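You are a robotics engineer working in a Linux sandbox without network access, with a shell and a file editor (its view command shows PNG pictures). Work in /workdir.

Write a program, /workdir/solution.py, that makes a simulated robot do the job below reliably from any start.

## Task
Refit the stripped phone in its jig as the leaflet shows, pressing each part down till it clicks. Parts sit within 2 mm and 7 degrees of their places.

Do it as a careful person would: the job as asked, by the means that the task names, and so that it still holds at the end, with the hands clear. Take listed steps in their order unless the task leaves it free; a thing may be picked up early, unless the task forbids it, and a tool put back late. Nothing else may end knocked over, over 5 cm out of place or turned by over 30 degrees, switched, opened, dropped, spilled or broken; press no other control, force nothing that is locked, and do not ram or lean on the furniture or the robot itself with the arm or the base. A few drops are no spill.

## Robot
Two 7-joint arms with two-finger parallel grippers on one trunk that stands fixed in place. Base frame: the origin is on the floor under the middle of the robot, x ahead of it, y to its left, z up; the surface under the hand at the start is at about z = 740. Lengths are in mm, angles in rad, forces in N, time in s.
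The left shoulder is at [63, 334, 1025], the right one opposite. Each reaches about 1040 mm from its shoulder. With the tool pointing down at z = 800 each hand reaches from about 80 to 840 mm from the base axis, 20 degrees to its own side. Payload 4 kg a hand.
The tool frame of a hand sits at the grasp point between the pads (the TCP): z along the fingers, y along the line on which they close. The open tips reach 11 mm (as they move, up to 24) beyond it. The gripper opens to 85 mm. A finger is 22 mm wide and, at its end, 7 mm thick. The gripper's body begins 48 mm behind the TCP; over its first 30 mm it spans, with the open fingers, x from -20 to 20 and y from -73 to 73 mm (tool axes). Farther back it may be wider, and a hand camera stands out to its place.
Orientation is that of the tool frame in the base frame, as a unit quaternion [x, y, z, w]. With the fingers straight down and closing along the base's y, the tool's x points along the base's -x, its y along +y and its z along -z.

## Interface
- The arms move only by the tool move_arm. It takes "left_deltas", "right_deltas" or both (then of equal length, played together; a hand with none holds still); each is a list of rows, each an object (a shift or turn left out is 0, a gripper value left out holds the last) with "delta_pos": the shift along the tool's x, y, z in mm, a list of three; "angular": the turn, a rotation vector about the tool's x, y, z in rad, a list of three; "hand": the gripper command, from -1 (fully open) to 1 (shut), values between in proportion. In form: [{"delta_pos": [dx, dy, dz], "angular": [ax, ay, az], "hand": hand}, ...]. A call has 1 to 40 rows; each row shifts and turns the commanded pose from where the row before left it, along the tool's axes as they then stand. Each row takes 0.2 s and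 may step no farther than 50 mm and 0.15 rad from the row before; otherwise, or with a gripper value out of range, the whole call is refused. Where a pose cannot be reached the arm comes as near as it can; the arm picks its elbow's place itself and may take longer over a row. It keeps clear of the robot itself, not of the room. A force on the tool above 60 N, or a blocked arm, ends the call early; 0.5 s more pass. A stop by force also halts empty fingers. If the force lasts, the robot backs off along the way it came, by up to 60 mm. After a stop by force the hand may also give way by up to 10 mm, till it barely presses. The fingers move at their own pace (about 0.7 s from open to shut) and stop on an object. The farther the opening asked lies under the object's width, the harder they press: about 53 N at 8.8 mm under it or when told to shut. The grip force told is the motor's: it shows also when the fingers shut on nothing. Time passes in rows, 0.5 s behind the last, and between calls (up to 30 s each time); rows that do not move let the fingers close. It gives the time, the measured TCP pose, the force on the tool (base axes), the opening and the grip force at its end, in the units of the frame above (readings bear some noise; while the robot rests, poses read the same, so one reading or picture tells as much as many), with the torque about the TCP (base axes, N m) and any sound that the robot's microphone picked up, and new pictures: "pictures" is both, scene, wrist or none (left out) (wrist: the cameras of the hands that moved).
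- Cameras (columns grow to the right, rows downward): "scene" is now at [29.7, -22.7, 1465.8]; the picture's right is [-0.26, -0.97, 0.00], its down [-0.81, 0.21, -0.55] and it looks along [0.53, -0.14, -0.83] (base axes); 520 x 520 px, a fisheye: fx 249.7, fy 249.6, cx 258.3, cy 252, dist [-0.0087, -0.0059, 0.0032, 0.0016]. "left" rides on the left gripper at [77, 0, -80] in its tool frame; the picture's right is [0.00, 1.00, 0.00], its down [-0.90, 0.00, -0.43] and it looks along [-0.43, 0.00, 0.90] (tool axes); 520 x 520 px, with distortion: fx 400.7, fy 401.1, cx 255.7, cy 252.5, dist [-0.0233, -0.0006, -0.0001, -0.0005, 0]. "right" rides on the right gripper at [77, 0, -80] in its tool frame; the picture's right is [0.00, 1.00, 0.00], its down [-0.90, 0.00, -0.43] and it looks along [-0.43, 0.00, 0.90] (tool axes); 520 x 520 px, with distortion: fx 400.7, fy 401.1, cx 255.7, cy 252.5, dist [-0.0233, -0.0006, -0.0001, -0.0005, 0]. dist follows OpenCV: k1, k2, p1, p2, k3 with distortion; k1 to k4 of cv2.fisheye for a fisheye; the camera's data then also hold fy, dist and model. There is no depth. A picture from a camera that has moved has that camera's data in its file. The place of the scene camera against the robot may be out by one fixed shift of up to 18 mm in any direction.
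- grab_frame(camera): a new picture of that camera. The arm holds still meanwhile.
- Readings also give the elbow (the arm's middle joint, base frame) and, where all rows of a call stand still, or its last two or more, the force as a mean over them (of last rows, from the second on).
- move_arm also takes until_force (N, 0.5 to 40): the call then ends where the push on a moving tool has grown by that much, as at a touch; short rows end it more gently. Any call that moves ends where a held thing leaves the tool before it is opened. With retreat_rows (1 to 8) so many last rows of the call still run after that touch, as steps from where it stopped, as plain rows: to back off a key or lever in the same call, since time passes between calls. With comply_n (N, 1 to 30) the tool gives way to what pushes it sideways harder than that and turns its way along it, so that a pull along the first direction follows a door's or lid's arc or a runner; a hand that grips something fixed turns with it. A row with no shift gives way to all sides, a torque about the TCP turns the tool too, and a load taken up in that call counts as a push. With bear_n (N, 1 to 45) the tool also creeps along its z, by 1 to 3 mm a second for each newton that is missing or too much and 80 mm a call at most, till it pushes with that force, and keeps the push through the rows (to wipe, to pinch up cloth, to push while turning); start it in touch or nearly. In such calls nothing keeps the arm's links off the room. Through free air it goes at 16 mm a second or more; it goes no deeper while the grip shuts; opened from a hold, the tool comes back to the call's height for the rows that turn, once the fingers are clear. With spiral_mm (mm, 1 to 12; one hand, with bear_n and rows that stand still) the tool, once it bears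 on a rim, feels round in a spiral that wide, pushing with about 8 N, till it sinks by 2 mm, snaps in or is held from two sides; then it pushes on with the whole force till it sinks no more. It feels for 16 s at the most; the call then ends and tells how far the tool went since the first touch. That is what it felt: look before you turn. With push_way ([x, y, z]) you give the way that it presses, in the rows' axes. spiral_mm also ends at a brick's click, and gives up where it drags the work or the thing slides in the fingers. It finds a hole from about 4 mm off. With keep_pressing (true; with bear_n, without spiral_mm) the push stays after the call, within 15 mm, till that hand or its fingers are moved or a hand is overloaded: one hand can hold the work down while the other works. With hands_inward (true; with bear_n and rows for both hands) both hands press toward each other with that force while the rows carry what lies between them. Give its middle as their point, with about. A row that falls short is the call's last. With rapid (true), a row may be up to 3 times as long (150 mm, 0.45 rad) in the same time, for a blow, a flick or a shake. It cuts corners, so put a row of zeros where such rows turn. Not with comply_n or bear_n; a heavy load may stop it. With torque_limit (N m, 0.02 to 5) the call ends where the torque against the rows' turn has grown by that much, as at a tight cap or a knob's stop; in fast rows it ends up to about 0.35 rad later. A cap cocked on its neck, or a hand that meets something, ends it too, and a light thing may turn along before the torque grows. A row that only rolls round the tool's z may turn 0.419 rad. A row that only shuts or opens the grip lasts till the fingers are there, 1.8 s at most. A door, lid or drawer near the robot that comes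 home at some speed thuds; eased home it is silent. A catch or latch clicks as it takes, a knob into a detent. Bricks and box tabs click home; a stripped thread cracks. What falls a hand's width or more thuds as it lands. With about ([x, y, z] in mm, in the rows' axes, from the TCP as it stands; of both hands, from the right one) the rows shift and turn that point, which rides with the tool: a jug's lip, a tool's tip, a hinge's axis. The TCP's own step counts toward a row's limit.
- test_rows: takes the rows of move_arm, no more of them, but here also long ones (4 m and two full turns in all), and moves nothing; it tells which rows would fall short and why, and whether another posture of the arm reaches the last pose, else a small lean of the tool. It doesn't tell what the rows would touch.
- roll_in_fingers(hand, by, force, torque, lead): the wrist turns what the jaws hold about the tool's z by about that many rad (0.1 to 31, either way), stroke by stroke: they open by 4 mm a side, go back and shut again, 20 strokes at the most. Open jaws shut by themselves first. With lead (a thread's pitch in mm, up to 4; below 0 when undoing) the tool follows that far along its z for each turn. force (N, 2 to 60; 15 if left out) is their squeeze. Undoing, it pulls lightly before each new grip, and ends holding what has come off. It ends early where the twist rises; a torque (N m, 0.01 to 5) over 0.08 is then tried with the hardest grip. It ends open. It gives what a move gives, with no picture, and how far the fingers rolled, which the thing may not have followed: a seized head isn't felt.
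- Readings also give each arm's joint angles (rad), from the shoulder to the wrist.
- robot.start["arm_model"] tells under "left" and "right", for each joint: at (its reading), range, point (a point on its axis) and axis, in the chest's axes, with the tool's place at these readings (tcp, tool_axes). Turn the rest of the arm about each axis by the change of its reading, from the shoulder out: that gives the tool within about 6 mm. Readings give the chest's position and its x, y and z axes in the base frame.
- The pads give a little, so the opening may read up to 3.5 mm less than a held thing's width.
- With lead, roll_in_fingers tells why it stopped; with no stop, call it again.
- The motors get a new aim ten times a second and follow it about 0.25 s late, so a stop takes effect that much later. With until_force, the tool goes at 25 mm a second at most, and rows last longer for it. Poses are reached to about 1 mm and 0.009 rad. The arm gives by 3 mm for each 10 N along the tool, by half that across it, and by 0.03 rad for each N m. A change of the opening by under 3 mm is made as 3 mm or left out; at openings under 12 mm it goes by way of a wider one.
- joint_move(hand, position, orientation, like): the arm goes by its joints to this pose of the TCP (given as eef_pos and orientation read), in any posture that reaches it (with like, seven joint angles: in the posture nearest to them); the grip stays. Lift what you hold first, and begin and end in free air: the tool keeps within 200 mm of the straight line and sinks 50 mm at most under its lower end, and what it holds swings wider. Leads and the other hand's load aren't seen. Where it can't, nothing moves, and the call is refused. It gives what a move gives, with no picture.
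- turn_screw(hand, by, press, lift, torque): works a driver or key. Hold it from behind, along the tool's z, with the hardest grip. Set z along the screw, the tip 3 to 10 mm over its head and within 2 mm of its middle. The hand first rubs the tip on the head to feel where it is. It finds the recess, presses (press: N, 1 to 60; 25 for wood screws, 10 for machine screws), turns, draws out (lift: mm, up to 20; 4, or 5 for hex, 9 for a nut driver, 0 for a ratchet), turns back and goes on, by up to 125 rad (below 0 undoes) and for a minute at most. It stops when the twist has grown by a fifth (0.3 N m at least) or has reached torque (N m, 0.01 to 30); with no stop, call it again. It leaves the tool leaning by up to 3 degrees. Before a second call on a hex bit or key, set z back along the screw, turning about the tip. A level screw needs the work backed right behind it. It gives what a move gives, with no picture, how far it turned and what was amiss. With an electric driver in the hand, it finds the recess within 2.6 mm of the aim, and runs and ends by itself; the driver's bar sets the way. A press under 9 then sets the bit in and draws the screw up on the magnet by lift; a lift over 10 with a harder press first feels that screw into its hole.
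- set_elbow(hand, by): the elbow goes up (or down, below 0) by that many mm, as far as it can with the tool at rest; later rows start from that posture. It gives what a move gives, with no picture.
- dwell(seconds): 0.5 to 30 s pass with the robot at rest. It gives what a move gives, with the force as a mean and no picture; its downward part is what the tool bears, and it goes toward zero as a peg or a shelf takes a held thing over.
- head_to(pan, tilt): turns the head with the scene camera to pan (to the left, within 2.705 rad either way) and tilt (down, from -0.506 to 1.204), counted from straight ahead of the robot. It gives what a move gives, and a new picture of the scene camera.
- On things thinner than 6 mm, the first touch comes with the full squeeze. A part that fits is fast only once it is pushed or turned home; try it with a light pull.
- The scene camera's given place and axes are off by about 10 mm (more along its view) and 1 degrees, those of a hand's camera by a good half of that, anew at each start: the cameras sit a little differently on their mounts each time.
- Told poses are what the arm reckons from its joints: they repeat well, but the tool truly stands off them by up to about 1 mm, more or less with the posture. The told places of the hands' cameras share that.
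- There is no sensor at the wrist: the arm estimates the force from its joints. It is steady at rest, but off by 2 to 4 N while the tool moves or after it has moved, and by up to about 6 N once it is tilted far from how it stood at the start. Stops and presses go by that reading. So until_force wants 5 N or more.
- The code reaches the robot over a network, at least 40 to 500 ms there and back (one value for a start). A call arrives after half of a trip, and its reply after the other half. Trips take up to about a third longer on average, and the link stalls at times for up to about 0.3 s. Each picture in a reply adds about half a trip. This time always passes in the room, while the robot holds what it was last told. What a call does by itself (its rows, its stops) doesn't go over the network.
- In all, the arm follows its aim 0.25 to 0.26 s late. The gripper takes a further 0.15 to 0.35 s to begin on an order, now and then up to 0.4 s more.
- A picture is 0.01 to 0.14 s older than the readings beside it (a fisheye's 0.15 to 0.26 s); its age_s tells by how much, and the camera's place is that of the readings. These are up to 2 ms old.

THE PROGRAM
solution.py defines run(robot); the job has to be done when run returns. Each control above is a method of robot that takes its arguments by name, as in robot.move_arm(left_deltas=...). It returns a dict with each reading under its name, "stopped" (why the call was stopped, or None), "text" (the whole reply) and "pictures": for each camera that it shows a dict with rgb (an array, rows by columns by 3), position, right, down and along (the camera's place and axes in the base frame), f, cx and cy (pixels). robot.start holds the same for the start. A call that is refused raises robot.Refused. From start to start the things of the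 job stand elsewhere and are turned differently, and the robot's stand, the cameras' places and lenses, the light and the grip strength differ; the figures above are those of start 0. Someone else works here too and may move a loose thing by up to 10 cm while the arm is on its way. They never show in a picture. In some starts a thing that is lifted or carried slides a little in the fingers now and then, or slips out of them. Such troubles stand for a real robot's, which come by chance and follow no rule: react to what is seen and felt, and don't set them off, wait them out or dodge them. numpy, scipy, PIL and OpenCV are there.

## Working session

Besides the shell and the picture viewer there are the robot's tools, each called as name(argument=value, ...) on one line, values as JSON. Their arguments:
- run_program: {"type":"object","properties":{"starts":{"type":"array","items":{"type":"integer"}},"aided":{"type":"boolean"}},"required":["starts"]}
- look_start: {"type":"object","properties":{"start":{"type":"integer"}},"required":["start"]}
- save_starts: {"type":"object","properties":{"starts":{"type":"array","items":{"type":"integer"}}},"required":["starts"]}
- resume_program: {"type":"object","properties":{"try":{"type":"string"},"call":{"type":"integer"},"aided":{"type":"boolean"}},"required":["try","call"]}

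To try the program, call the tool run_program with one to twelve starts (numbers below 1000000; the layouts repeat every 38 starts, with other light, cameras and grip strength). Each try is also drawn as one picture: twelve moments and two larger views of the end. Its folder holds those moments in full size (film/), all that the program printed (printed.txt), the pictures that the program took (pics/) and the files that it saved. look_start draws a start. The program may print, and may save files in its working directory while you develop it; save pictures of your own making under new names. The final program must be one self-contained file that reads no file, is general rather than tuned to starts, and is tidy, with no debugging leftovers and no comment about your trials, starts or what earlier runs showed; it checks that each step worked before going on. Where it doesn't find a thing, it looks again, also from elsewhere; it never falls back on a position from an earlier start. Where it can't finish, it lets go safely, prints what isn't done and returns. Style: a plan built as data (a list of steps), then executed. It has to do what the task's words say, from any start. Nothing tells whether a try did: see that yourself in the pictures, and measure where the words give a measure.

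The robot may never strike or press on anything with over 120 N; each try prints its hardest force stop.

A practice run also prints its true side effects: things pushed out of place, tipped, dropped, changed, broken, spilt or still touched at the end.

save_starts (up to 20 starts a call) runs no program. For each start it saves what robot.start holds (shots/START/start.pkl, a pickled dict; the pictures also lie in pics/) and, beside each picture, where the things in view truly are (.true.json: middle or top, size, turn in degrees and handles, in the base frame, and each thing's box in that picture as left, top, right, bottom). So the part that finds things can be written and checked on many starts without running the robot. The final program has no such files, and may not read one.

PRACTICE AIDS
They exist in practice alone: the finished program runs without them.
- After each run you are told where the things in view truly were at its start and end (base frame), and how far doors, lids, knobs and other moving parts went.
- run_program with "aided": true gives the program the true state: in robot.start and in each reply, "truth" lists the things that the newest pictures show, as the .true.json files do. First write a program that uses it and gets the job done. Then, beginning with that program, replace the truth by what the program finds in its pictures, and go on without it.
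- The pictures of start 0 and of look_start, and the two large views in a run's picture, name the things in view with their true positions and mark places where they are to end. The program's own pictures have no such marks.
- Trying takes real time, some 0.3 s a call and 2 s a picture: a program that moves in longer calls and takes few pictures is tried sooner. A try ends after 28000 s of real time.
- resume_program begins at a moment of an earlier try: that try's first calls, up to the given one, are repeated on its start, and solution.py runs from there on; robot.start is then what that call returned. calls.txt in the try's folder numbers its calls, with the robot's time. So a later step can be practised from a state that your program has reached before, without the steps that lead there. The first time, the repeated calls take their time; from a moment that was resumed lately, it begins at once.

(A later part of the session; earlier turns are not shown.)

View /workdir/pics/a.png

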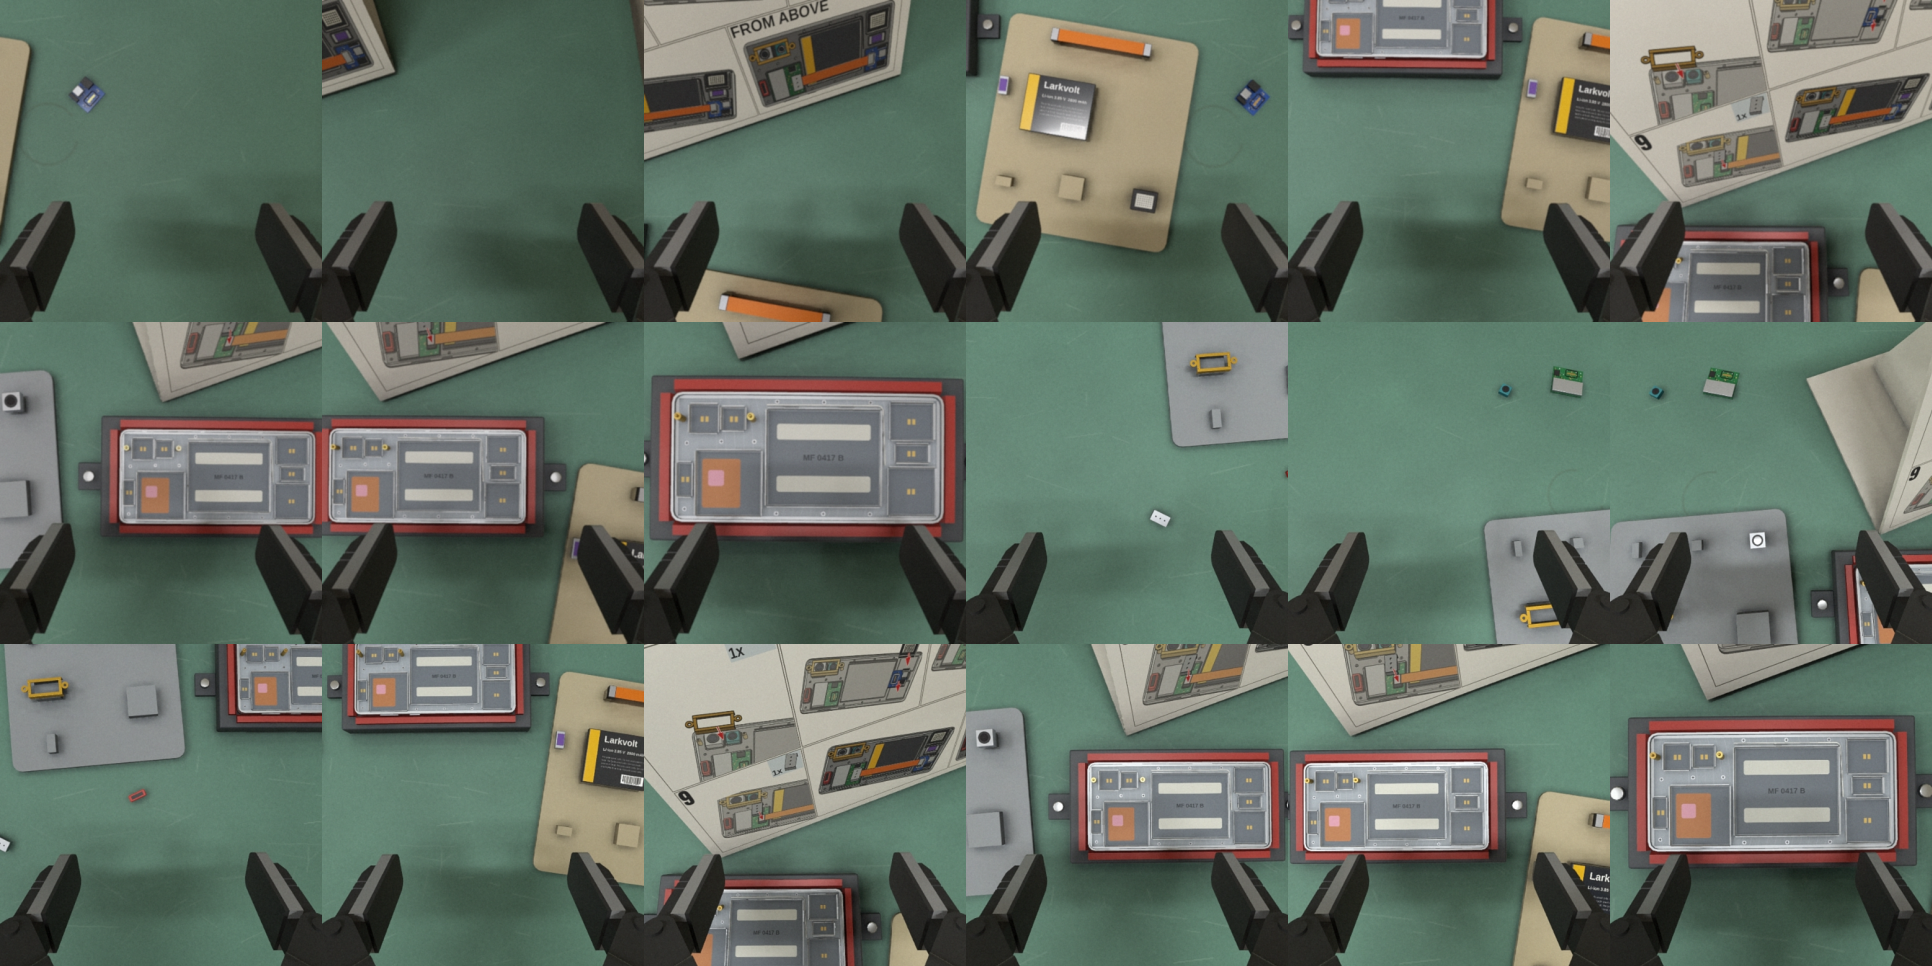

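run_program(starts=[1,2,3,4,5,6,7,8,9,10,11,12], aided=true)

```text
start 1: the program ran to its end; ended at 58 s after 40 calls; force stops 0; side effects: none; picture: runs/018_start1/film.png
truly, at the start (base frame, mm): large camera middle [666.0, 231.0, 755.0], turned -90.0 degrees; small camera middle [627.0, 152.0, 750.0], turned -147.0 degrees; earpiece middle [710.0, 5.0, 742.0], turned -98.0 degrees; camera clamp middle [606.0, 336.0, 755.0], turned -90.0 degrees; main board middle [509.0, 432.0, 742.0], turned -124.0 degrees; plug guard middle [630.0, 456.0, 743.0], turned 146.0 degrees; buzzer motor middle [699.0, 170.0, 742.0], turned -164.0 degrees; charging board middle [443.0, -100.0, 745.0], turned 91.0 degrees; speaker box middle [479.0, -273.0, 755.0], turned -93.0 degrees; flat battery pack middle [556.0, -181.0, 754.0], turned -93.0 degrees; ribbon link middle [622.0, -214.0, 754.0], turned -93.0 degrees; beige module board middle [537.0, -210.0, 746.0], turned -93.0 degrees; grey module board middle [611.0, 291.0, 746.0], turned -90.0 degrees; stripped phone middle [626.0, 45.0, 762.0], turned -90.0 degrees
truly, at the end (base frame, mm): small camera middle [627.0, 152.0, 750.0], turned -147.0 degrees; earpiece middle [710.0, 5.0, 742.0], turned -98.0 degrees; main board middle [509.0, 432.0, 742.0], turned -124.0 degrees; charging board middle [443.0, -100.0, 745.0], turned 91.0 degrees; speaker box middle [479.0, -273.0, 755.0], turned -93.0 degrees; flat battery pack middle [556.0, -181.0, 754.0], turned -93.0 degrees; ribbon link middle [622.0, -214.0, 754.0], turned -93.0 degrees; beige module board middle [537.0, -210.0, 746.0], turned -93.0 degrees; grey module board middle [611.0, 291.0, 746.0], turned -90.0 degrees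; stripped phone middle [626.0, 45.0, 762.0], turned -90.0 degrees

start 2: the program ran to its end; ended at 61 s after 40 calls; force stops 0; side effects: none; picture: runs/018_start2/film.png
truly, at the start (base frame, mm): large camera middle [661.0, 224.0, 755.0], turned -92.0 degrees; small camera middle [566.0, 284.0, 748.0], turned 72.0 degrees; earpiece middle [670.0, 287.0, 754.0], turned 76.0 degrees; camera clamp middle [605.0, 331.0, 755.0], turned -92.0 degrees; main board middle [428.0, 146.0, 742.0], turned 104.0 degrees; plug guard middle [615.0, 152.0, 743.0], turned -100.0 degrees; buzzer motor middle [743.0, -107.0, 742.0], turned 73.0 degrees; charging board middle [385.0, -181.0, 742.0], turned -33.0 degrees; speaker box middle [471.0, -270.0, 755.0], turned -123.0 degrees; flat battery pack middle [584.0, -230.0, 754.0], turned -123.0 degrees; ribbon link middle [624.0, -292.0, 754.0], turned -123.0 degrees; stripped phone middle [626.0, -5.0, 762.0], turned -90.0 degrees; grey module board middle [608.0, 286.0, 746.0], turned -92.0 degrees; beige module board middle [552.0, -245.0, 746.0], turned -123.0 degrees
truly, at the end (base frame, mm): main board middle [428.0, 146.0, 742.0], turned 104.0 degrees; charging board middle [385.0, -181.0, 742.0], turned -33.0 degrees; speaker box middle [471.0, -270.0, 755.0], turned -123.0 degrees; flat battery pack middle [584.0, -230.0, 754.0], turned -123.0 degrees; ribbon link middle [624.0, -292.0, 754.0], turned -123.0 degrees; beige module board middle [552.0, -245.0, 746.0], turned -123.0 degrees; grey module board middle [608.0, 286.0, 746.0], turned -92.0 degrees; stripped phone middle [626.0, -5.0, 762.0], turned -90.0 degrees

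start 3: the program ran to its end; ended at 58 s after 40 calls; force stops 0; side effects: none; picture: runs/018_start3/film.png
truly, at the start (base frame, mm): large camera middle [731.0, 222.0, 755.0], turned -86.0 degrees; small camera middle [638.0, 137.0, 743.0], turned -168.0 degrees; earpiece middle [542.0, 51.0, 742.0], turned 1.0 degrees; main board middle [437.0, 254.0, 742.0], turned -52.0 degrees; plug guard middle [873.0, 341.0, 743.0], turned -114.0 degrees; buzzer motor middle [462.0, -60.0, 742.0], turned -17.0 degrees; charging board middle [696.0, 146.0, 742.0], turned 9.0 degrees; speaker box middle [601.0, -317.0, 755.0], turned -74.0 degrees; flat battery pack middle [645.0, -206.0, 754.0], turned -74.0 degrees; ribbon link middle [718.0, -216.0, 754.0], turned -74.0 degrees; beige module board middle [636.0, -239.0, 746.0], turned -74.0 degrees; stripped phone middle [676.0, -5.0, 762.0], turned -90.0 degrees
truly, at the end (base frame, mm): main board middle [437.0, 254.0, 742.0], turned -52.0 degrees; flat battery pack middle [645.0, -206.0, 754.0], turned -74.0 degrees; beige module board middle [636.0, -239.0, 746.0], turned -74.0 degrees; grey module board middle [672.0, 278.0, 746.0], turned -86.0 degrees

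start 4: the program ran to its end; ended at 73 s after 40 calls; force stops 0; side effects: none; picture: runs/018_start4/film.png
truly, at the start (base frame, mm): large camera middle [704.0, 279.0, 755.0], turned -84.0 degrees; small camera middle [763.0, 78.0, 743.0], turned -178.0 degrees; earpiece middle [594.0, 51.0, 742.0], turned 130.0 degrees; camera clamp middle [633.0, 377.0, 755.0], turned -84.0 degrees; main board middle [535.0, -38.0, 742.0], turned -142.0 degrees; plug guard middle [889.0, 329.0, 743.0], turned -155.0 degrees; buzzer motor middle [724.0, 188.0, 742.0], turned -56.0 degrees; charging board middle [599.0, -131.0, 747.0], turned 129.0 degrees; speaker box middle [570.0, -307.0, 755.0], turned -73.0 degrees; flat battery pack middle [613.0, -195.0, 754.0], turned -73.0 degrees; ribbon link middle [685.0, -205.0, 754.0], turned -73.0 degrees; beige module board middle [604.0, -229.0, 746.0], turned -73.0 degrees; grey module board middle [643.0, 333.0, 746.0], turned -84.0 degrees; stripped phone middle [676.0, 45.0, 762.0], turned -90.0 degrees
truly, at the end (base frame, mm): small camera middle [763.0, 78.0, 743.0], turned -178.0 degrees; earpiece middle [594.0, 51.0, 742.0], turned 130.0 degrees; main board middle [535.0, -38.0, 742.0], turned -142.0 degrees; flat battery pack middle [613.0, -195.0, 754.0], turned -73.0 degrees; ribbon link middle [685.0, -205.0, 754.0], turned -73.0 degrees; beige module board middle [604.0, -229.0, 746.0], turned -73.0 degrees; grey module board middle [643.0, 333.0, 746.0], turned -84.0 degrees; stripped phone middle [676.0, 45.0, 762.0], turned -90.0 degrees

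start 5: the program ran to its end; ended at 65 s after 40 calls; force stops 0; side effects: none; picture: runs/018_start5/film.png
truly, at the start (base frame, mm): large camera middle [713.0, 185.0, 755.0], turned -88.0 degrees; small camera middle [506.0, -8.0, 743.0], turned 6.0 degrees; earpiece middle [645.0, 385.0, 742.0], turned -169.0 degrees; camera clamp middle [649.0, 287.0, 755.0], turned -88.0 degrees; main board middle [826.0, 236.0, 742.0], turned -20.0 degrees; plug guard middle [474.0, -37.0, 743.0], turned -3.0 degrees; charging board middle [464.0, -314.0, 746.0], turned 175.0 degrees; speaker box middle [521.0, -334.0, 755.0], turned -85.0 degrees; flat battery pack middle [586.0, -233.0, 754.0], turned -85.0 degrees; ribbon link middle [655.0, -257.0, 754.0], turned -85.0 degrees; beige module board middle [571.0, -264.0, 746.0], turned -85.0 degrees; grey module board middle [656.0, 243.0, 746.0], turned -88.0 degrees; stripped phone middle [676.0, -5.0, 762.0], turned -90.0 degrees
truly, at the end (base frame, mm): main board middle [826.0, 236.0, 742.0], turned -20.0 degrees; buzzer motor middle [638.0, 114.0, 742.0], turned -10.0 degrees; charging board middle [464.0, -314.0, 746.0], turned 175.0 degrees; speaker box middle [521.0, -334.0, 755.0], turned -85.0 degrees; flat battery pack middle [586.0, -233.0, 754.0], turned -85.0 degrees; ribbon link middle [655.0, -257.0, 754.0], turned -85.0 degrees; beige module board middle [571.0, -264.0, 746.0], turned -85.0 degrees; grey module board middle [656.0, 243.0, 746.0], turned -88.0 degrees

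start 6: the program ran to its end; ended at 72 s after 40 calls; force stops 0; side effects: none; picture: runs/018_start6/film.png
truly, at the start (base frame, mm): large camera middle [689.0, 90.0, 755.0], turned -93.0 degrees; small camera middle [599.0, 218.0, 748.0], turned -178.0 degrees; earpiece middle [664.0, 288.0, 742.0], turned 70.0 degrees; camera clamp middle [634.0, 198.0, 755.0], turned -93.0 degrees; main board middle [495.0, 131.0, 742.0], turned -23.0 degrees; plug guard middle [488.0, -107.0, 743.0], turned -160.0 degrees; buzzer motor middle [740.0, -87.0, 742.0], turned 56.0 degrees; charging board middle [619.0, -306.0, 747.0], turned -132.0 degrees; speaker box middle [473.0, -352.0, 755.0], turned -101.0 degrees; flat battery pack middle [563.0, -272.0, 754.0], turned -101.0 degrees; ribbon link middle [623.0, -314.0, 754.0], turned -101.0 degrees; beige module board middle [539.0, -298.0, 746.0], turned -101.0 degrees; grey module board middle [637.0, 153.0, 746.0], turned -93.0 degrees; stripped phone middle [626.0, -55.0, 762.0], turned -90.0 degrees
truly, at the end (base frame, mm): main board middle [495.0, 131.0, 742.0], turned -23.0 degrees; speaker box middle [473.0, -352.0, 755.0], turned -101.0 degrees; flat battery pack middle [563.0, -272.0, 754.0], turned -101.0 degrees; ribbon link middle [623.0, -314.0, 754.0], turned -101.0 degrees; beige module board middle [539.0, -298.0, 746.0], turned -101.0 degrees; grey module board middle [637.0, 153.0, 746.0], turned -93.0 degrees; stripped phone middle [626.0, -55.0, 762.0], turned -90.0 degrees

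start 7: the program ran to its end; ended at 66 s after 40 calls; force stops 0; side effects: none; picture: runs/018_start7/film.png
truly, at the start (base frame, mm): large camera middle [671.0, 180.0, 755.0], turned -90.0 degrees; small camera middle [721.0, 132.0, 743.0], turned -2.0 degrees; earpiece middle [510.0, 306.0, 742.0], turned 8.0 degrees; camera clamp middle [611.0, 285.0, 755.0], turned -90.0 degrees; main board middle [476.0, 33.0, 742.0], turned -61.0 degrees; plug guard middle [718.0, 37.0, 743.0], turned 145.0 degrees; buzzer motor middle [714.0, -87.0, 742.0], turned 169.0 degrees; charging board middle [868.0, -256.0, 742.0], turned -55.0 degrees; speaker box middle [506.0, -321.0, 755.0], turned -121.0 degrees; flat battery pack middle [618.0, -278.0, 754.0], turned -121.0 degrees; ribbon link middle [659.0, -338.0, 754.0], turned -121.0 degrees; beige module board middle [587.0, -294.0, 746.0], turned -121.0 degrees; grey module board middle [616.0, 240.0, 746.0], turned -90.0 degrees; stripped phone middle [626.0, -5.0, 762.0], turned -90.0 degrees
truly, at the end (base frame, mm): main board middle [476.0, 33.0, 742.0], turned -61.0 degrees; plug guard middle [718.0, 37.0, 743.0], turned 145.0 degrees; buzzer motor middle [714.0, -87.0, 742.0], turned 169.0 degrees; speaker box middle [506.0, -321.0, 755.0], turned -121.0 degrees; flat battery pack middle [618.0, -278.0, 754.0], turned -121.0 degrees; ribbon link middle [659.0, -338.0, 754.0], turned -121.0 degrees; beige module board middle [587.0, -294.0, 746.0], turned -121.0 degrees; grey module board middle [616.0, 240.0, 746.0], turned -90.0 degrees; stripped phone middle [626.0, -5.0, 762.0], turned -90.0 degrees

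start 8: the program ran to its end; ended at 60 s after 40 calls; force stops 0; side effects: none; picture: runs/018_start8/film.png
truly, at the start (base frame, mm): large camera middle [587.0, 195.0, 755.0], turned -103.0 degrees; small camera middle [590.0, 453.0, 743.0], turned 88.0 degrees; earpiece middle [635.0, 287.0, 747.0], turned -68.0 degrees; camera clamp middle [552.0, 311.0, 755.0], turned -103.0 degrees; main board middle [713.0, 121.0, 742.0], turned 134.0 degrees; plug guard middle [532.0, -12.0, 743.0], turned -17.0 degrees; buzzer motor middle [711.0, -36.0, 742.0], turned 62.0 degrees; charging board middle [624.0, -155.0, 747.0], turned 74.0 degrees; speaker box middle [514.0, -287.0, 755.0], turned -86.0 degrees; flat battery pack middle [580.0, -187.0, 754.0], turned -86.0 degrees; ribbon link middle [649.0, -212.0, 754.0], turned -86.0 degrees; beige module board middle [564.0, -218.0, 746.0], turned -86.0 degrees; grey module board middle [547.0, 266.0, 746.0], turned -103.0 degrees; stripped phone middle [626.0, 45.0, 762.0], turned -90.0 degrees; refit leaflet middle [878.0, 117.0, 873.0], turned -86.0 degrees
truly, at the end (base frame, mm): main board middle [713.0, 121.0, 742.0], turned 134.0 degrees; plug guard middle [532.0, -12.0, 743.0], turned -17.0 degrees; buzzer motor middle [711.0, -36.0, 742.0], turned 62.0 degrees; speaker box middle [514.0, -287.0, 755.0], turned -86.0 degrees; flat battery pack middle [580.0, -187.0, 754.0], turned -86.0 degrees; ribbon link middle [649.0, -212.0, 754.0], turned -86.0 degrees; grey module board middle [547.0, 266.0, 746.0], turned -103.0 degrees; beige module board middle [564.0, -218.0, 746.0], turned -86.0 degrees; stripped phone middle [626.0, 45.0, 762.0], turned -90.0 degrees

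start 9: the program ran to its end; ended at 60 s after 40 calls; force stops 0; side effects: none; picture: runs/018_start9/film.png
truly, at the start (base frame, mm): large camera middle [796.0, 285.0, 755.0], turned -70.0 degrees; small camera middle [445.0, 27.0, 743.0], turned 7.0 degrees; earpiece middle [533.0, -3.0, 742.0], turned 23.0 degrees; camera clamp middle [704.0, 363.0, 755.0], turned -70.0 degrees; main board middle [522.0, 388.0, 742.0], turned 8.0 degrees; plug guard middle [555.0, 191.0, 743.0], turned 135.0 degrees; buzzer motor middle [773.0, -16.0, 742.0], turned -151.0 degrees; charging board middle [702.0, -91.0, 747.0], turned 79.0 degrees; speaker box middle [621.0, -276.0, 755.0], turned -64.0 degrees; flat battery pack middle [644.0, -158.0, 754.0], turned -64.0 degrees; ribbon link middle [717.0, -155.0, 754.0], turned -64.0 degrees; stripped phone middle [626.0, 45.0, 762.0], turned -90.0 degrees; grey module board middle [724.0, 323.0, 746.0], turned -70.0 degrees; beige module board middle [641.0, -193.0, 746.0], turned -64.0 degrees
truly, at the end (base frame, mm): earpiece middle [533.0, -3.0, 742.0], turned 23.0 degrees; main board middle [522.0, 388.0, 742.0], turned 8.0 degrees; flat battery pack middle [644.0, -158.0, 754.0], turned -64.0 degrees; ribbon link middle [717.0, -155.0, 754.0], turned -64.0 degrees; beige module board middle [641.0, -193.0, 746.0], turned -64.0 degrees; grey module board middle [724.0, 323.0, 746.0], turned -70.0 degrees; stripped phone middle [626.0, 45.0, 762.0], turned -90.0 degrees

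start 10: the program ran to its end; ended at 58 s after 40 calls; force stops 0; side effects: none; picture: runs/018_start10/film.png
truly, at the start (base frame, mm): large camera middle [594.0, 186.0, 755.0], turned -91.0 degrees; small camera middle [722.0, 147.0, 743.0], turned 116.0 degrees; earpiece middle [561.0, 347.0, 742.0], turned 82.0 degrees; camera clamp middle [537.0, 293.0, 755.0], turned -91.0 degrees; main board middle [467.0, 233.0, 747.0], turned 119.0 degrees; plug guard middle [439.0, 31.0, 743.0], turned -80.0 degrees; buzzer motor middle [406.0, -199.0, 742.0], turned -74.0 degrees; charging board middle [514.0, -39.0, 742.0], turned 78.0 degrees; speaker box middle [607.0, -301.0, 755.0], turned -87.0 degrees; flat battery pack middle [675.0, -202.0, 754.0], turned -87.0 degrees; ribbon link middle [744.0, -228.0, 754.0], turned -87.0 degrees; beige module board middle [659.0, -233.0, 746.0], turned -87.0 degrees; grey module board middle [541.0, 248.0, 746.0], turned -91.0 degrees; stripped phone middle [626.0, -5.0, 762.0], turned -90.0 degrees
truly, at the end (base frame, mm): main board middle [467.0, 233.0, 747.0], turned 119.0 degrees; buzzer motor middle [406.0, -199.0, 742.0], turned -74.0 degrees; charging board middle [514.0, -39.0, 742.0], turned 78.0 degrees; flat battery pack middle [675.0, -202.0, 754.0], turned -87.0 degrees; ribbon link middle [744.0, -228.0, 754.0], turned -87.0 degrees; grey module board middle [541.0, 248.0, 746.0], turned -91.0 degrees; beige module board middle [659.0, -233.0, 746.0], turned -87.0 degrees; stripped phone middle [626.0, -5.0, 762.0], turned -90.0 degrees

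start 11: the program ran to its end; ended at 56 s after 40 calls; force stops 0; side effects: none; picture: runs/018_start11/film.png
truly, at the start (base frame, mm): large camera middle [570.0, 142.0, 755.0], turned -113.0 degrees; small camera middle [505.0, 30.0, 743.0], turned -5.0 degrees; earpiece middle [494.0, 218.0, 747.0], turned 38.0 degrees; camera clamp middle [556.0, 262.0, 755.0], turned -113.0 degrees; main board middle [474.0, -20.0, 742.0], turned -129.0 degrees; plug guard middle [490.0, 160.0, 748.0], turned -131.0 degrees; buzzer motor middle [709.0, 15.0, 742.0], turned 51.0 degrees; charging board middle [707.0, -156.0, 742.0], turned -31.0 degrees; speaker box middle [612.0, -394.0, 755.0], turned -89.0 degrees; flat battery pack middle [683.0, -297.0, 754.0], turned -89.0 degrees; ribbon link middle [751.0, -326.0, 754.0], turned -89.0 degrees; beige module board middle [666.0, -328.0, 746.0], turned -89.0 degrees; stripped phone middle [626.0, -55.0, 762.0], turned -90.0 degrees; grey module board middle [543.0, 218.0, 746.0], turned -113.0 degrees
truly, at the end (base frame, mm): main board middle [474.0, -20.0, 742.0], turned -129.0 degrees; buzzer motor middle [709.0, 15.0, 742.0], turned 51.0 degrees; charging board middle [707.0, -156.0, 742.0], turned -31.0 degrees; flat battery pack middle [683.0, -297.0, 754.0], turned -89.0 degrees; grey module board middle [543.0, 218.0, 746.0], turned -113.0 degrees; beige module board middle [666.0, -328.0, 746.0], turned -89.0 degrees; stripped phone middle [626.0, -55.0, 762.0], turned -90.0 degrees

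start 12: the program ran to its end; ended at 55 s after 40 calls; force stops 0; side effects: none; picture: runs/018_start12/film.png
truly, at the start (base frame, mm): large camera middle [571.0, 194.0, 755.0], turned -117.0 degrees; small camera middle [723.0, 156.0, 743.0], turned 59.0 degrees; earpiece middle [544.0, 204.0, 747.0], turned -176.0 degrees; camera clamp middle [565.0, 315.0, 755.0], turned -117.0 degrees; main board middle [719.0, 73.0, 742.0], turned 85.0 degrees; plug guard middle [534.0, 9.0, 743.0], turned -104.0 degrees; buzzer motor middle [697.0, -177.0, 742.0], turned -91.0 degrees; charging board middle [533.0, -288.0, 747.0], turned -103.0 degrees; speaker box middle [498.0, -336.0, 755.0], turned -77.0 degrees; flat battery pack middle [548.0, -227.0, 754.0], turned -77.0 degrees; ribbon link middle [620.0, -242.0, 754.0], turned -77.0 degrees; beige module board middle [538.0, -261.0, 746.0], turned -77.0 degrees; grey module board middle [549.0, 273.0, 746.0], turned -117.0 degrees; stripped phone middle [626.0, -5.0, 762.0], turned -90.0 degrees
truly, at the end (base frame, mm): main board middle [719.0, 73.0, 742.0], turned 85.0 degrees; plug guard middle [534.0, 9.0, 743.0], turned -104.0 degrees; charging board middle [533.0, -288.0, 747.0], turned -103.0 degrees; speaker box middle [498.0, -336.0, 755.0], turned -77.0 degrees; flat battery pack middle [548.0, -227.0, 754.0], turned -77.0 degrees; ribbon link middle [620.0, -242.0, 754.0], turned -77.0 degrees; beige module board middle [538.0, -261.0, 746.0], turned -77.0 degrees; grey module board middle [549.0, 273.0, 746.0], turned -117.0 degrees; stripped phone middle [626.0, -5.0, 762.0], turned -90.0 degrees
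```

run_program(starts=[13,14,16,17,18,19,21,22,23,24,25,26], aided=true)

```text
start 13: the program ran to its end; ended at 63 s after 40 calls; force stops 0; side effects: none; picture: runs/019_start13/film.png
truly, at the start (base frame, mm): small camera middle [594.0, 425.0, 743.0], turned -27.0 degrees; main board middle [553.0, 111.0, 742.0], turned 126.0 degrees; buzzer motor middle [661.0, -285.0, 747.0], turned -25.0 degrees; charging board middle [667.0, -236.0, 747.0], turned 136.0 degrees; speaker box middle [543.0, -332.0, 755.0], turned -83.0 degrees; flat battery pack middle [604.0, -229.0, 754.0], turned -83.0 degrees; ribbon link middle [674.0, -251.0, 754.0], turned -83.0 degrees; beige module board middle [590.0, -261.0, 746.0], turned -83.0 degrees; stripped phone middle [676.0, -5.0, 762.0], turned -90.0 degrees
truly, at the end (base frame, mm): main board middle [553.0, 111.0, 742.0], turned 126.0 degrees; speaker box middle [543.0, -332.0, 755.0], turned -83.0 degrees; flat battery pack middle [604.0, -229.0, 754.0], turned -83.0 degrees; ribbon link middle [674.0, -251.0, 754.0], turned -83.0 degrees; beige module board middle [590.0, -261.0, 746.0], turned -83.0 degrees; grey module board middle [706.0, 206.0, 746.0], turned -102.0 degrees

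start 14: the program ran to its end; ended at 55 s after 40 calls; force stops 0; side effects: none; picture: runs/019_start14/film.png
truly, at the start (base frame, mm): large camera middle [671.0, 180.0, 755.0], turned -90.0 degrees; small camera middle [441.0, 130.0, 743.0], turned 117.0 degrees; earpiece middle [427.0, 68.0, 742.0], turned -58.0 degrees; camera clamp middle [611.0, 285.0, 755.0], turned -90.0 degrees; main board middle [471.0, -18.0, 742.0], turned -166.0 degrees; plug guard middle [799.0, 315.0, 743.0], turned 81.0 degrees; buzzer motor middle [789.0, -242.0, 742.0], turned -104.0 degrees; charging board middle [484.0, -152.0, 746.0], turned 113.0 degrees; speaker box middle [483.0, -317.0, 755.0], turned -87.0 degrees; flat battery pack middle [550.0, -218.0, 754.0], turned -87.0 degrees; ribbon link middle [619.0, -244.0, 754.0], turned -87.0 degrees; beige module board middle [534.0, -249.0, 746.0], turned -87.0 degrees; grey module board middle [616.0, 240.0, 746.0], turned -90.0 degrees; stripped phone middle [626.0, -5.0, 762.0], turned -90.0 degrees; refit leaflet middle [845.0, 78.0, 873.0], turned -93.0 degrees
truly, at the end (base frame, mm): main board middle [471.0, -18.0, 742.0], turned -166.0 degrees; charging board middle [484.0, -152.0, 746.0], turned 113.0 degrees; speaker box middle [483.0, -317.0, 755.0], turned -87.0 degrees; flat battery pack middle [550.0, -218.0, 754.0], turned -87.0 degrees; ribbon link middle [619.0, -244.0, 754.0], turned -87.0 degrees; beige module board middle [534.0, -249.0, 746.0], turned -87.0 degrees; grey module board middle [616.0, 240.0, 746.0], turned -90.0 degrees; stripped phone middle [626.0, -5.0, 762.0], turned -90.0 degrees

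start 16: the program ran to its end; ended at 56 s after 40 calls; force stops 0; side effects: none; picture: runs/019_start16/film.png
truly, at the start (base frame, mm): large camera middle [642.0, 163.0, 755.0], turned -86.0 degrees; small camera middle [643.0, 60.0, 745.0], turned -119.0 degrees; earpiece middle [687.0, 80.0, 742.0], turned 13.0 degrees; camera clamp middle [574.0, 263.0, 755.0], turned -86.0 degrees; main board middle [716.0, -78.0, 742.0], turned 154.0 degrees; plug guard middle [513.0, -16.0, 743.0], turned 155.0 degrees; buzzer motor middle [565.0, 75.0, 742.0], turned 126.0 degrees; charging board middle [482.0, -123.0, 742.0], turned -179.0 degrees; speaker box middle [475.0, -370.0, 755.0], turned -102.0 degrees; flat battery pack middle [567.0, -293.0, 754.0], turned -102.0 degrees; ribbon link middle [626.0, -336.0, 754.0], turned -102.0 degrees; beige module board middle [543.0, -318.0, 746.0], turned -102.0 degrees; grey module board middle [583.0, 218.0, 746.0], turned -86.0 degrees; stripped phone middle [626.0, -55.0, 762.0], turned -90.0 degrees
truly, at the end (base frame, mm): camera clamp middle [574.0, 263.0, 755.0], turned -86.0 degrees; main board middle [716.0, -78.0, 742.0], turned 154.0 degrees; plug guard middle [513.0, -16.0, 743.0], turned 155.0 degrees; charging board middle [482.0, -123.0, 742.0], turned -179.0 degrees; speaker box middle [475.0, -370.0, 755.0], turned -102.0 degrees; flat battery pack middle [567.0, -293.0, 754.0], turned -102.0 degrees; ribbon link middle [626.0, -336.0, 754.0], turned -102.0 degrees; beige module board middle [543.0, -318.0, 746.0], turned -102.0 degrees; grey module board middle [583.0, 218.0, 746.0], turned -86.0 degrees; stripped phone middle [626.0, -55.0, 762.0], turned -90.0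 degrees

start 17: the program ran to its end; ended at 59 s after 40 calls; force stops 0; side effects: none; picture: runs/019_start17/film.png
truly, at the start (base frame, mm): large camera middle [541.0, 82.0, 755.0], turned -122.0 degrees; small camera middle [570.0, 175.0, 748.0], turned 107.0 degrees; earpiece middle [485.0, 208.0, 747.0], turned -163.0 degrees; camera clamp middle [545.0, 203.0, 755.0], turned -122.0 degrees; main board middle [528.0, 293.0, 745.0], turned 3.0 degrees; plug guard middle [595.0, 352.0, 743.0], turned 14.0 degrees; buzzer motor middle [773.0, -326.0, 747.0], turned 5.0 degrees; charging board middle [624.0, -253.0, 747.0], turned 132.0 degrees; speaker box middle [615.0, -379.0, 755.0], turned -84.0 degrees; flat battery pack middle [678.0, -278.0, 754.0], turned -84.0 degrees; ribbon link middle [748.0, -301.0, 754.0], turned -84.0 degrees; grey module board middle [526.0, 162.0, 746.0], turned -122.0 degrees; stripped phone middle [676.0, -55.0, 762.0], turned -90.0 degrees; beige module board middle [663.0, -309.0, 746.0], turned -84.0 degrees
truly, at the end (base frame, mm): main board middle [528.0, 293.0, 745.0], turned 3.0 degrees; charging board middle [624.0, -253.0, 747.0], turned 132.0 degrees; speaker box middle [615.0, -379.0, 755.0], turned -84.0 degrees; flat battery pack middle [678.0, -278.0, 754.0], turned -84.0 degrees; ribbon link middle [748.0, -301.0, 754.0], turned -84.0 degrees; grey module board middle [526.0, 162.0, 746.0], turned -122.0 degrees; beige module board middle [663.0, -309.0, 746.0], turned -84.0 degrees; stripped phone middle [676.0, -55.0, 762.0], turned -90.0 degrees

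start 18: the program ran to its end; ended at 55 s after 40 calls; force stops 0; side effects: none; picture: runs/019_start18/film.png
truly, at the start (base frame, mm): large camera middle [648.0, 91.0, 755.0], turned -118.0 degrees; small camera middle [535.0, -131.0, 743.0], turned -96.0 degrees; earpiece middle [684.0, 357.0, 742.0], turned -98.0 degrees; camera clamp middle [644.0, 212.0, 755.0], turned -118.0 degrees; main board middle [481.0, -73.0, 742.0], turned 166.0 degrees; buzzer motor middle [581.0, -294.0, 747.0], turned 85.0 degrees; charging board middle [704.0, -88.0, 742.0], turned 45.0 degrees; speaker box middle [450.0, -345.0, 755.0], turned -94.0 degrees; flat battery pack middle [529.0, -255.0, 754.0], turned -94.0 degrees; ribbon link middle [594.0, -290.0, 754.0], turned -94.0 degrees; beige module board middle [509.0, -284.0, 746.0], turned -94.0 degrees; grey module board middle [627.0, 170.0, 746.0], turned -118.0 degrees; stripped phone middle [626.0, -55.0, 762.0], turned -90.0 degrees
truly, at the end (base frame, mm): main board middle [481.0, -73.0, 742.0], turned 166.0 degrees; charging board middle [704.0, -88.0, 742.0], turned 45.0 degrees; speaker box middle [450.0, -345.0, 755.0], turned -94.0 degrees; flat battery pack middle [529.0, -255.0, 754.0], turned -94.0 degrees; ribbon link middle [594.0, -290.0, 754.0], turned -94.0 degrees; beige module board middle [509.0, -284.0, 746.0], turned -94.0 degrees; grey module board middle [627.0, 170.0, 746.0], turned -118.0 degrees; stripped phone middle [626.0, -55.0, 762.0], turned -90.0 degrees

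start 19: the program ran to its end; ended at 59 s after 40 calls; force stops 0; side effects: none; picture: runs/019_start19/film.png
truly, at the start (base frame, mm): large camera middle [510.0, 149.0, 755.0], turned -120.0 degrees; small camera middle [388.0, 235.0, 743.0], turned -116.0 degrees; earpiece middle [709.0, 20.0, 742.0], turned -118.0 degrees; camera clamp middle [509.0, 270.0, 755.0], turned -120.0 degrees; main board middle [568.0, 175.0, 746.0], turned 158.0 degrees; plug guard middle [738.0, 52.0, 743.0], turned -118.0 degrees; buzzer motor middle [649.0, -318.0, 747.0], turned 38.0 degrees; charging board middle [540.0, -145.0, 752.0], turned -118.0 degrees; speaker box middle [550.0, -286.0, 755.0], turned -93.0 degrees; flat battery pack middle [627.0, -194.0, 754.0], turned -93.0 degrees; ribbon link middle [693.0, -228.0, 754.0], turned -93.0 degrees; grey module board middle [491.0, 228.0, 746.0], turned -120.0 degrees; stripped phone middle [626.0, -5.0, 762.0], turned -90.0 degrees; beige module board middle [608.0, -224.0, 746.0], turned -93.0 degrees
truly, at the end (base frame, mm): earpiece middle [709.0, 20.0, 742.0], turned -118.0 degrees; main board middle [568.0, 175.0, 746.0], turned 158.0 degrees; plug guard middle [738.0, 52.0, 743.0], turned -118.0 degrees; charging board middle [540.0, -145.0, 752.0], turned -118.0 degrees; speaker box middle [550.0, -286.0, 755.0], turned -93.0 degrees; flat battery pack middle [627.0, -194.0, 754.0], turned -93.0 degrees; ribbon link middle [693.0, -228.0, 754.0], turned -93.0 degrees; grey module board middle [491.0, 228.0, 746.0], turned -120.0 degrees; beige module board middle [608.0, -224.0, 746.0], turned -93.0 degrees; stripped phone middle [626.0, -5.0, 762.0], turned -90.0 degrees

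start 21: the program ran to its end; ended at 62 s after 40 calls; force stops 0; side effects: none; picture: runs/019_start21/film.png
truly, at the start (base frame, mm): large camera middle [751.0, 297.0, 755.0], turned -74.0 degrees; small camera middle [589.0, 100.0, 743.0], turned -127.0 degrees; earpiece middle [464.0, 320.0, 742.0], turned 81.0 degrees; main board middle [537.0, 70.0, 742.0], turned -53.0 degrees; plug guard middle [547.0, 401.0, 743.0], turned -58.0 degrees; buzzer motor middle [609.0, -245.0, 747.0], turned -128.0 degrees; charging board middle [477.0, -56.0, 742.0], turned -40.0 degrees; speaker box middle [651.0, -235.0, 755.0], turned -77.0 degrees; flat battery pack middle [701.0, -126.0, 754.0], turned -77.0 degrees; ribbon link middle [773.0, -140.0, 754.0], turned -77.0 degrees; stripped phone middle [676.0, 95.0, 762.0], turned -90.0 degrees; beige module board middle [690.0, -159.0, 746.0], turned -77.0 degrees; grey module board middle [682.0, 340.0, 746.0], turned -74.0 degrees
truly, at the end (base frame, mm): small camera middle [589.0, 100.0, 743.0], turned -127.0 degrees; main board middle [537.0, 70.0, 742.0], turned -53.0 degrees; charging board middle [477.0, -56.0, 742.0], turned -40.0 degrees; flat battery pack middle [701.0, -126.0, 754.0], turned -77.0 degrees; grey module board middle [682.0, 340.0, 746.0], turned -74.0 degrees; beige module board middle [690.0, -159.0, 746.0], turned -77.0 degrees; stripped phone middle [676.0, 95.0, 762.0], turned -90.0 degrees

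start 22: the program ran to its end; ended at 60 s after 40 calls; force stops 0; side effects: none; picture: runs/019_start22/film.png
truly, at the start (base frame, mm): large camera middle [732.0, 231.0, 755.0], turned -85.0 degrees; small camera middle [748.0, 92.0, 743.0], turned 97.0 degrees; earpiece middle [564.0, 482.0, 742.0], turned -25.0 degrees; camera clamp middle [664.0, 330.0, 755.0], turned -85.0 degrees; main board middle [538.0, 350.0, 742.0], turned -18.0 degrees; plug guard middle [418.0, 120.0, 743.0], turned -145.0 degrees; buzzer motor middle [516.0, 71.0, 742.0], turned -17.0 degrees; charging board middle [725.0, 21.0, 742.0], turned 77.0 degrees; speaker box middle [571.0, -282.0, 755.0], turned -90.0 degrees; flat battery pack middle [644.0, -186.0, 754.0], turned -90.0 degrees; ribbon link middle [711.0, -215.0, 754.0], turned -90.0 degrees; stripped phone middle [626.0, 45.0, 762.0], turned -90.0 degrees; beige module board middle [626.0, -216.0, 746.0], turned -90.0 degrees; grey module board middle [672.0, 286.0, 746.0], turned -85.0 degrees
truly, at the end (base frame, mm): main board middle [538.0, 350.0, 742.0], turned -18.0 degrees; buzzer motor middle [516.0, 71.0, 742.0], turned -17.0 degrees; charging board middle [725.0, 21.0, 742.0], turned 77.0 degrees; flat battery pack middle [644.0, -186.0, 754.0], turned -90.0 degrees; ribbon link middle [711.0, -215.0, 754.0], turned -90.0 degrees; beige module board middle [626.0, -216.0, 746.0], turned -90.0 degrees; grey module board middle [672.0, 286.0, 746.0], turned -85.0 degrees; stripped phone middle [626.0, 45.0, 762.0], turned -90.0 degrees

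start 23: the program ran to its end; ended at 60 s after 40 calls; force stops 0; side effects: none; picture: runs/019_start23/film.png
truly, at the start (base frame, mm): large camera middle [686.0, 171.0, 755.0], turned -89.0 degrees; small camera middle [729.0, 0.0, 743.0], turned -73.0 degrees; earpiece middle [436.0, 259.0, 742.0], turned -46.0 degrees; camera clamp middle [624.0, 275.0, 755.0], turned -89.0 degrees; main board middle [539.0, 410.0, 742.0], turned -10.0 degrees; plug guard middle [509.0, 206.0, 743.0], turned -115.0 degrees; buzzer motor middle [737.0, -195.0, 742.0], turned -113.0 degrees; charging board middle [616.0, -305.0, 747.0], turned -133.0 degrees; speaker box middle [531.0, -296.0, 755.0], turned -105.0 degrees; flat battery pack middle [626.0, -223.0, 754.0], turned -105.0 degrees; ribbon link middle [683.0, -269.0, 754.0], turned -105.0 degrees; grey module board middle [630.0, 230.0, 746.0], turned -89.0 degrees; stripped phone middle [626.0, -5.0, 762.0], turned -90.0 degrees; beige module board middle [601.0, -247.0, 746.0], turned -105.0 degrees; refit leaflet middle [906.0, 102.0, 873.0], turned -85.0 degrees
truly, at the end (base frame, mm): small camera middle [729.0, 0.0, 743.0], turned -73.0 degrees; main board middle [539.0, 410.0, 742.0], turned -10.0 degrees; speaker box middle [531.0, -296.0, 755.0], turned -105.0 degrees; flat battery pack middle [626.0, -223.0, 754.0], turned -105.0 degrees; ribbon link middle [683.0, -269.0, 754.0], turned -105.0 degrees; beige module board middle [601.0, -247.0, 746.0], turned -105.0 degrees; grey module board middle [630.0, 230.0, 746.0], turned -89.0 degrees; stripped phone middle [626.0, -5.0, 762.0], turned -90.0 degrees

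start 24: the program ran to its end; ended at 61 s after 40 calls; force stops 0; side effects: none; picture: runs/019_start24/film.png
truly, at the start (base frame, mm): large camera middle [678.0, 171.0, 755.0], turned -85.0 degrees; small camera middle [476.0, 244.0, 743.0], turned 30.0 degrees; earpiece middle [614.0, 397.0, 742.0], turned -169.0 degrees; camera clamp middle [610.0, 271.0, 755.0], turned -85.0 degrees; main board middle [735.0, 364.0, 742.0], turned -16.0 degrees; plug guard middle [562.0, 160.0, 748.0], turned -112.0 degrees; buzzer motor middle [738.0, -143.0, 742.0], turned -103.0 degrees; charging board middle [731.0, -236.0, 742.0], turned 79.0 degrees; speaker box middle [452.0, -332.0, 755.0], turned -106.0 degrees; flat battery pack middle [549.0, -261.0, 754.0], turned -106.0 degrees; ribbon link middle [605.0, -308.0, 754.0], turned -106.0 degrees; beige module board middle [523.0, -285.0, 746.0], turned -106.0 degrees; grey module board middle [618.0, 227.0, 746.0], turned -85.0 degrees; stripped phone middle [626.0, -5.0, 762.0], turned -90.0 degrees
truly, at the end (base frame, mm): main board middle [735.0, 364.0, 742.0], turned -16.0 degrees; speaker box middle [452.0, -332.0, 755.0], turned -106.0 degrees; flat battery pack middle [549.0, -261.0, 754.0], turned -106.0 degrees; ribbon link middle [605.0, -308.0, 754.0], turned -106.0 degrees; beige module board middle [523.0, -285.0, 746.0], turned -106.0 degrees; grey module board middle [618.0, 227.0, 746.0], turned -85.0 degrees; stripped phone middle [626.0, -5.0, 762.0], turned -90.0 degrees

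start 25: the program ran to its end; ended at 62 s after 40 calls; force stops 0; side effects: none; picture: runs/019_start25/film.png
truly, at the start (base frame, mm): large camera middle [767.0, 244.0, 755.0], turned -94.0 degrees; small camera middle [711.0, 45.0, 743.0], turned -15.0 degrees; earpiece middle [517.0, 198.0, 742.0], turned -23.0 degrees; main board middle [630.0, 292.0, 747.0], turned 144.0 degrees; plug guard middle [499.0, 120.0, 743.0], turned -161.0 degrees; buzzer motor middle [571.0, -316.0, 747.0], turned -149.0 degrees; charging board middle [514.0, -12.0, 742.0], turned 29.0 degrees; speaker box middle [526.0, -286.0, 755.0], turned -97.0 degrees; flat battery pack middle [609.0, -200.0, 754.0], turned -97.0 degrees; ribbon link middle [672.0, -238.0, 754.0], turned -97.0 degrees; beige module board middle [588.0, -228.0, 746.0], turned -97.0 degrees; stripped phone middle [626.0, 45.0, 762.0], turned -90.0 degrees; grey module board middle [716.0, 308.0, 746.0], turned -94.0 degrees; refit leaflet middle [845.0, -68.0, 873.0], turned -92.0 degrees
truly, at the end (base frame, mm): small camera middle [711.0, 45.0, 743.0], turned -15.0 degrees; main board middle [630.0, 292.0, 747.0], turned 144.0 degrees; plug guard middle [499.0, 120.0, 743.0], turned -161.0 degrees; charging board middle [514.0, -12.0, 742.0], turned 29.0 degrees; speaker box middle [526.0, -286.0, 755.0], turned -97.0 degrees; flat battery pack middle [609.0, -200.0, 754.0], turned -97.0 degrees; ribbon link middle [672.0, -238.0, 754.0], turned -97.0 degrees; beige module board middle [588.0, -228.0, 746.0], turned -97.0 degrees; grey module board middle [716.0, 308.0, 746.0], turned -94.0 degrees; stripped phone middle [626.0, 45.0, 762.0], turned -90.0 degrees

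start 26: the program ran to its end; ended at 73 s after 40 calls; force stops 0; side effects: none; picture: runs/019_start26/film.png
truly, at the start (base frame, mm): large camera middle [657.0, 340.0, 755.0], turned -68.0 degrees; small camera middle [491.0, 180.0, 743.0], turned -134.0 degrees; earpiece middle [748.0, 250.0, 742.0], turned 129.0 degrees; camera clamp middle [562.0, 415.0, 755.0], turned -68.0 degrees; main board middle [494.0, 315.0, 745.0], turned 154.0 degrees; plug guard middle [559.0, 363.0, 748.0], turned 147.0 degrees; buzzer motor middle [491.0, 99.0, 742.0], turned -165.0 degrees; charging board middle [865.0, -128.0, 742.0], turned 83.0 degrees; speaker box middle [519.0, -243.0, 755.0], turned -103.0 degrees; flat battery pack middle [612.0, -166.0, 754.0], turned -103.0 degrees; ribbon link middle [670.0, -211.0, 754.0], turned -103.0 degrees; beige module board middle [588.0, -192.0, 746.0], turned -103.0 degrees; grey module board middle [584.0, 375.0, 746.0], turned -68.0 degrees; stripped phone middle [626.0, 95.0, 762.0], turned -90.0 degrees
truly, at the end (base frame, mm): main board middle [494.0, 315.0, 745.0], turned 154.0 degrees; speaker box middle [519.0, -243.0, 755.0], turned -103.0 degrees; flat battery pack middle [612.0, -166.0, 754.0], turned -103.0 degrees; ribbon link middle [670.0, -211.0, 754.0], turned -103.0 degrees; grey module board middle [584.0, 375.0, 746.0], turned -68.0 degrees; beige module board middle [588.0, -192.0, 746.0], turned -103.0 degrees; stripped phone middle [626.0, 95.0, 762.0], turned -90.0 degrees
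```

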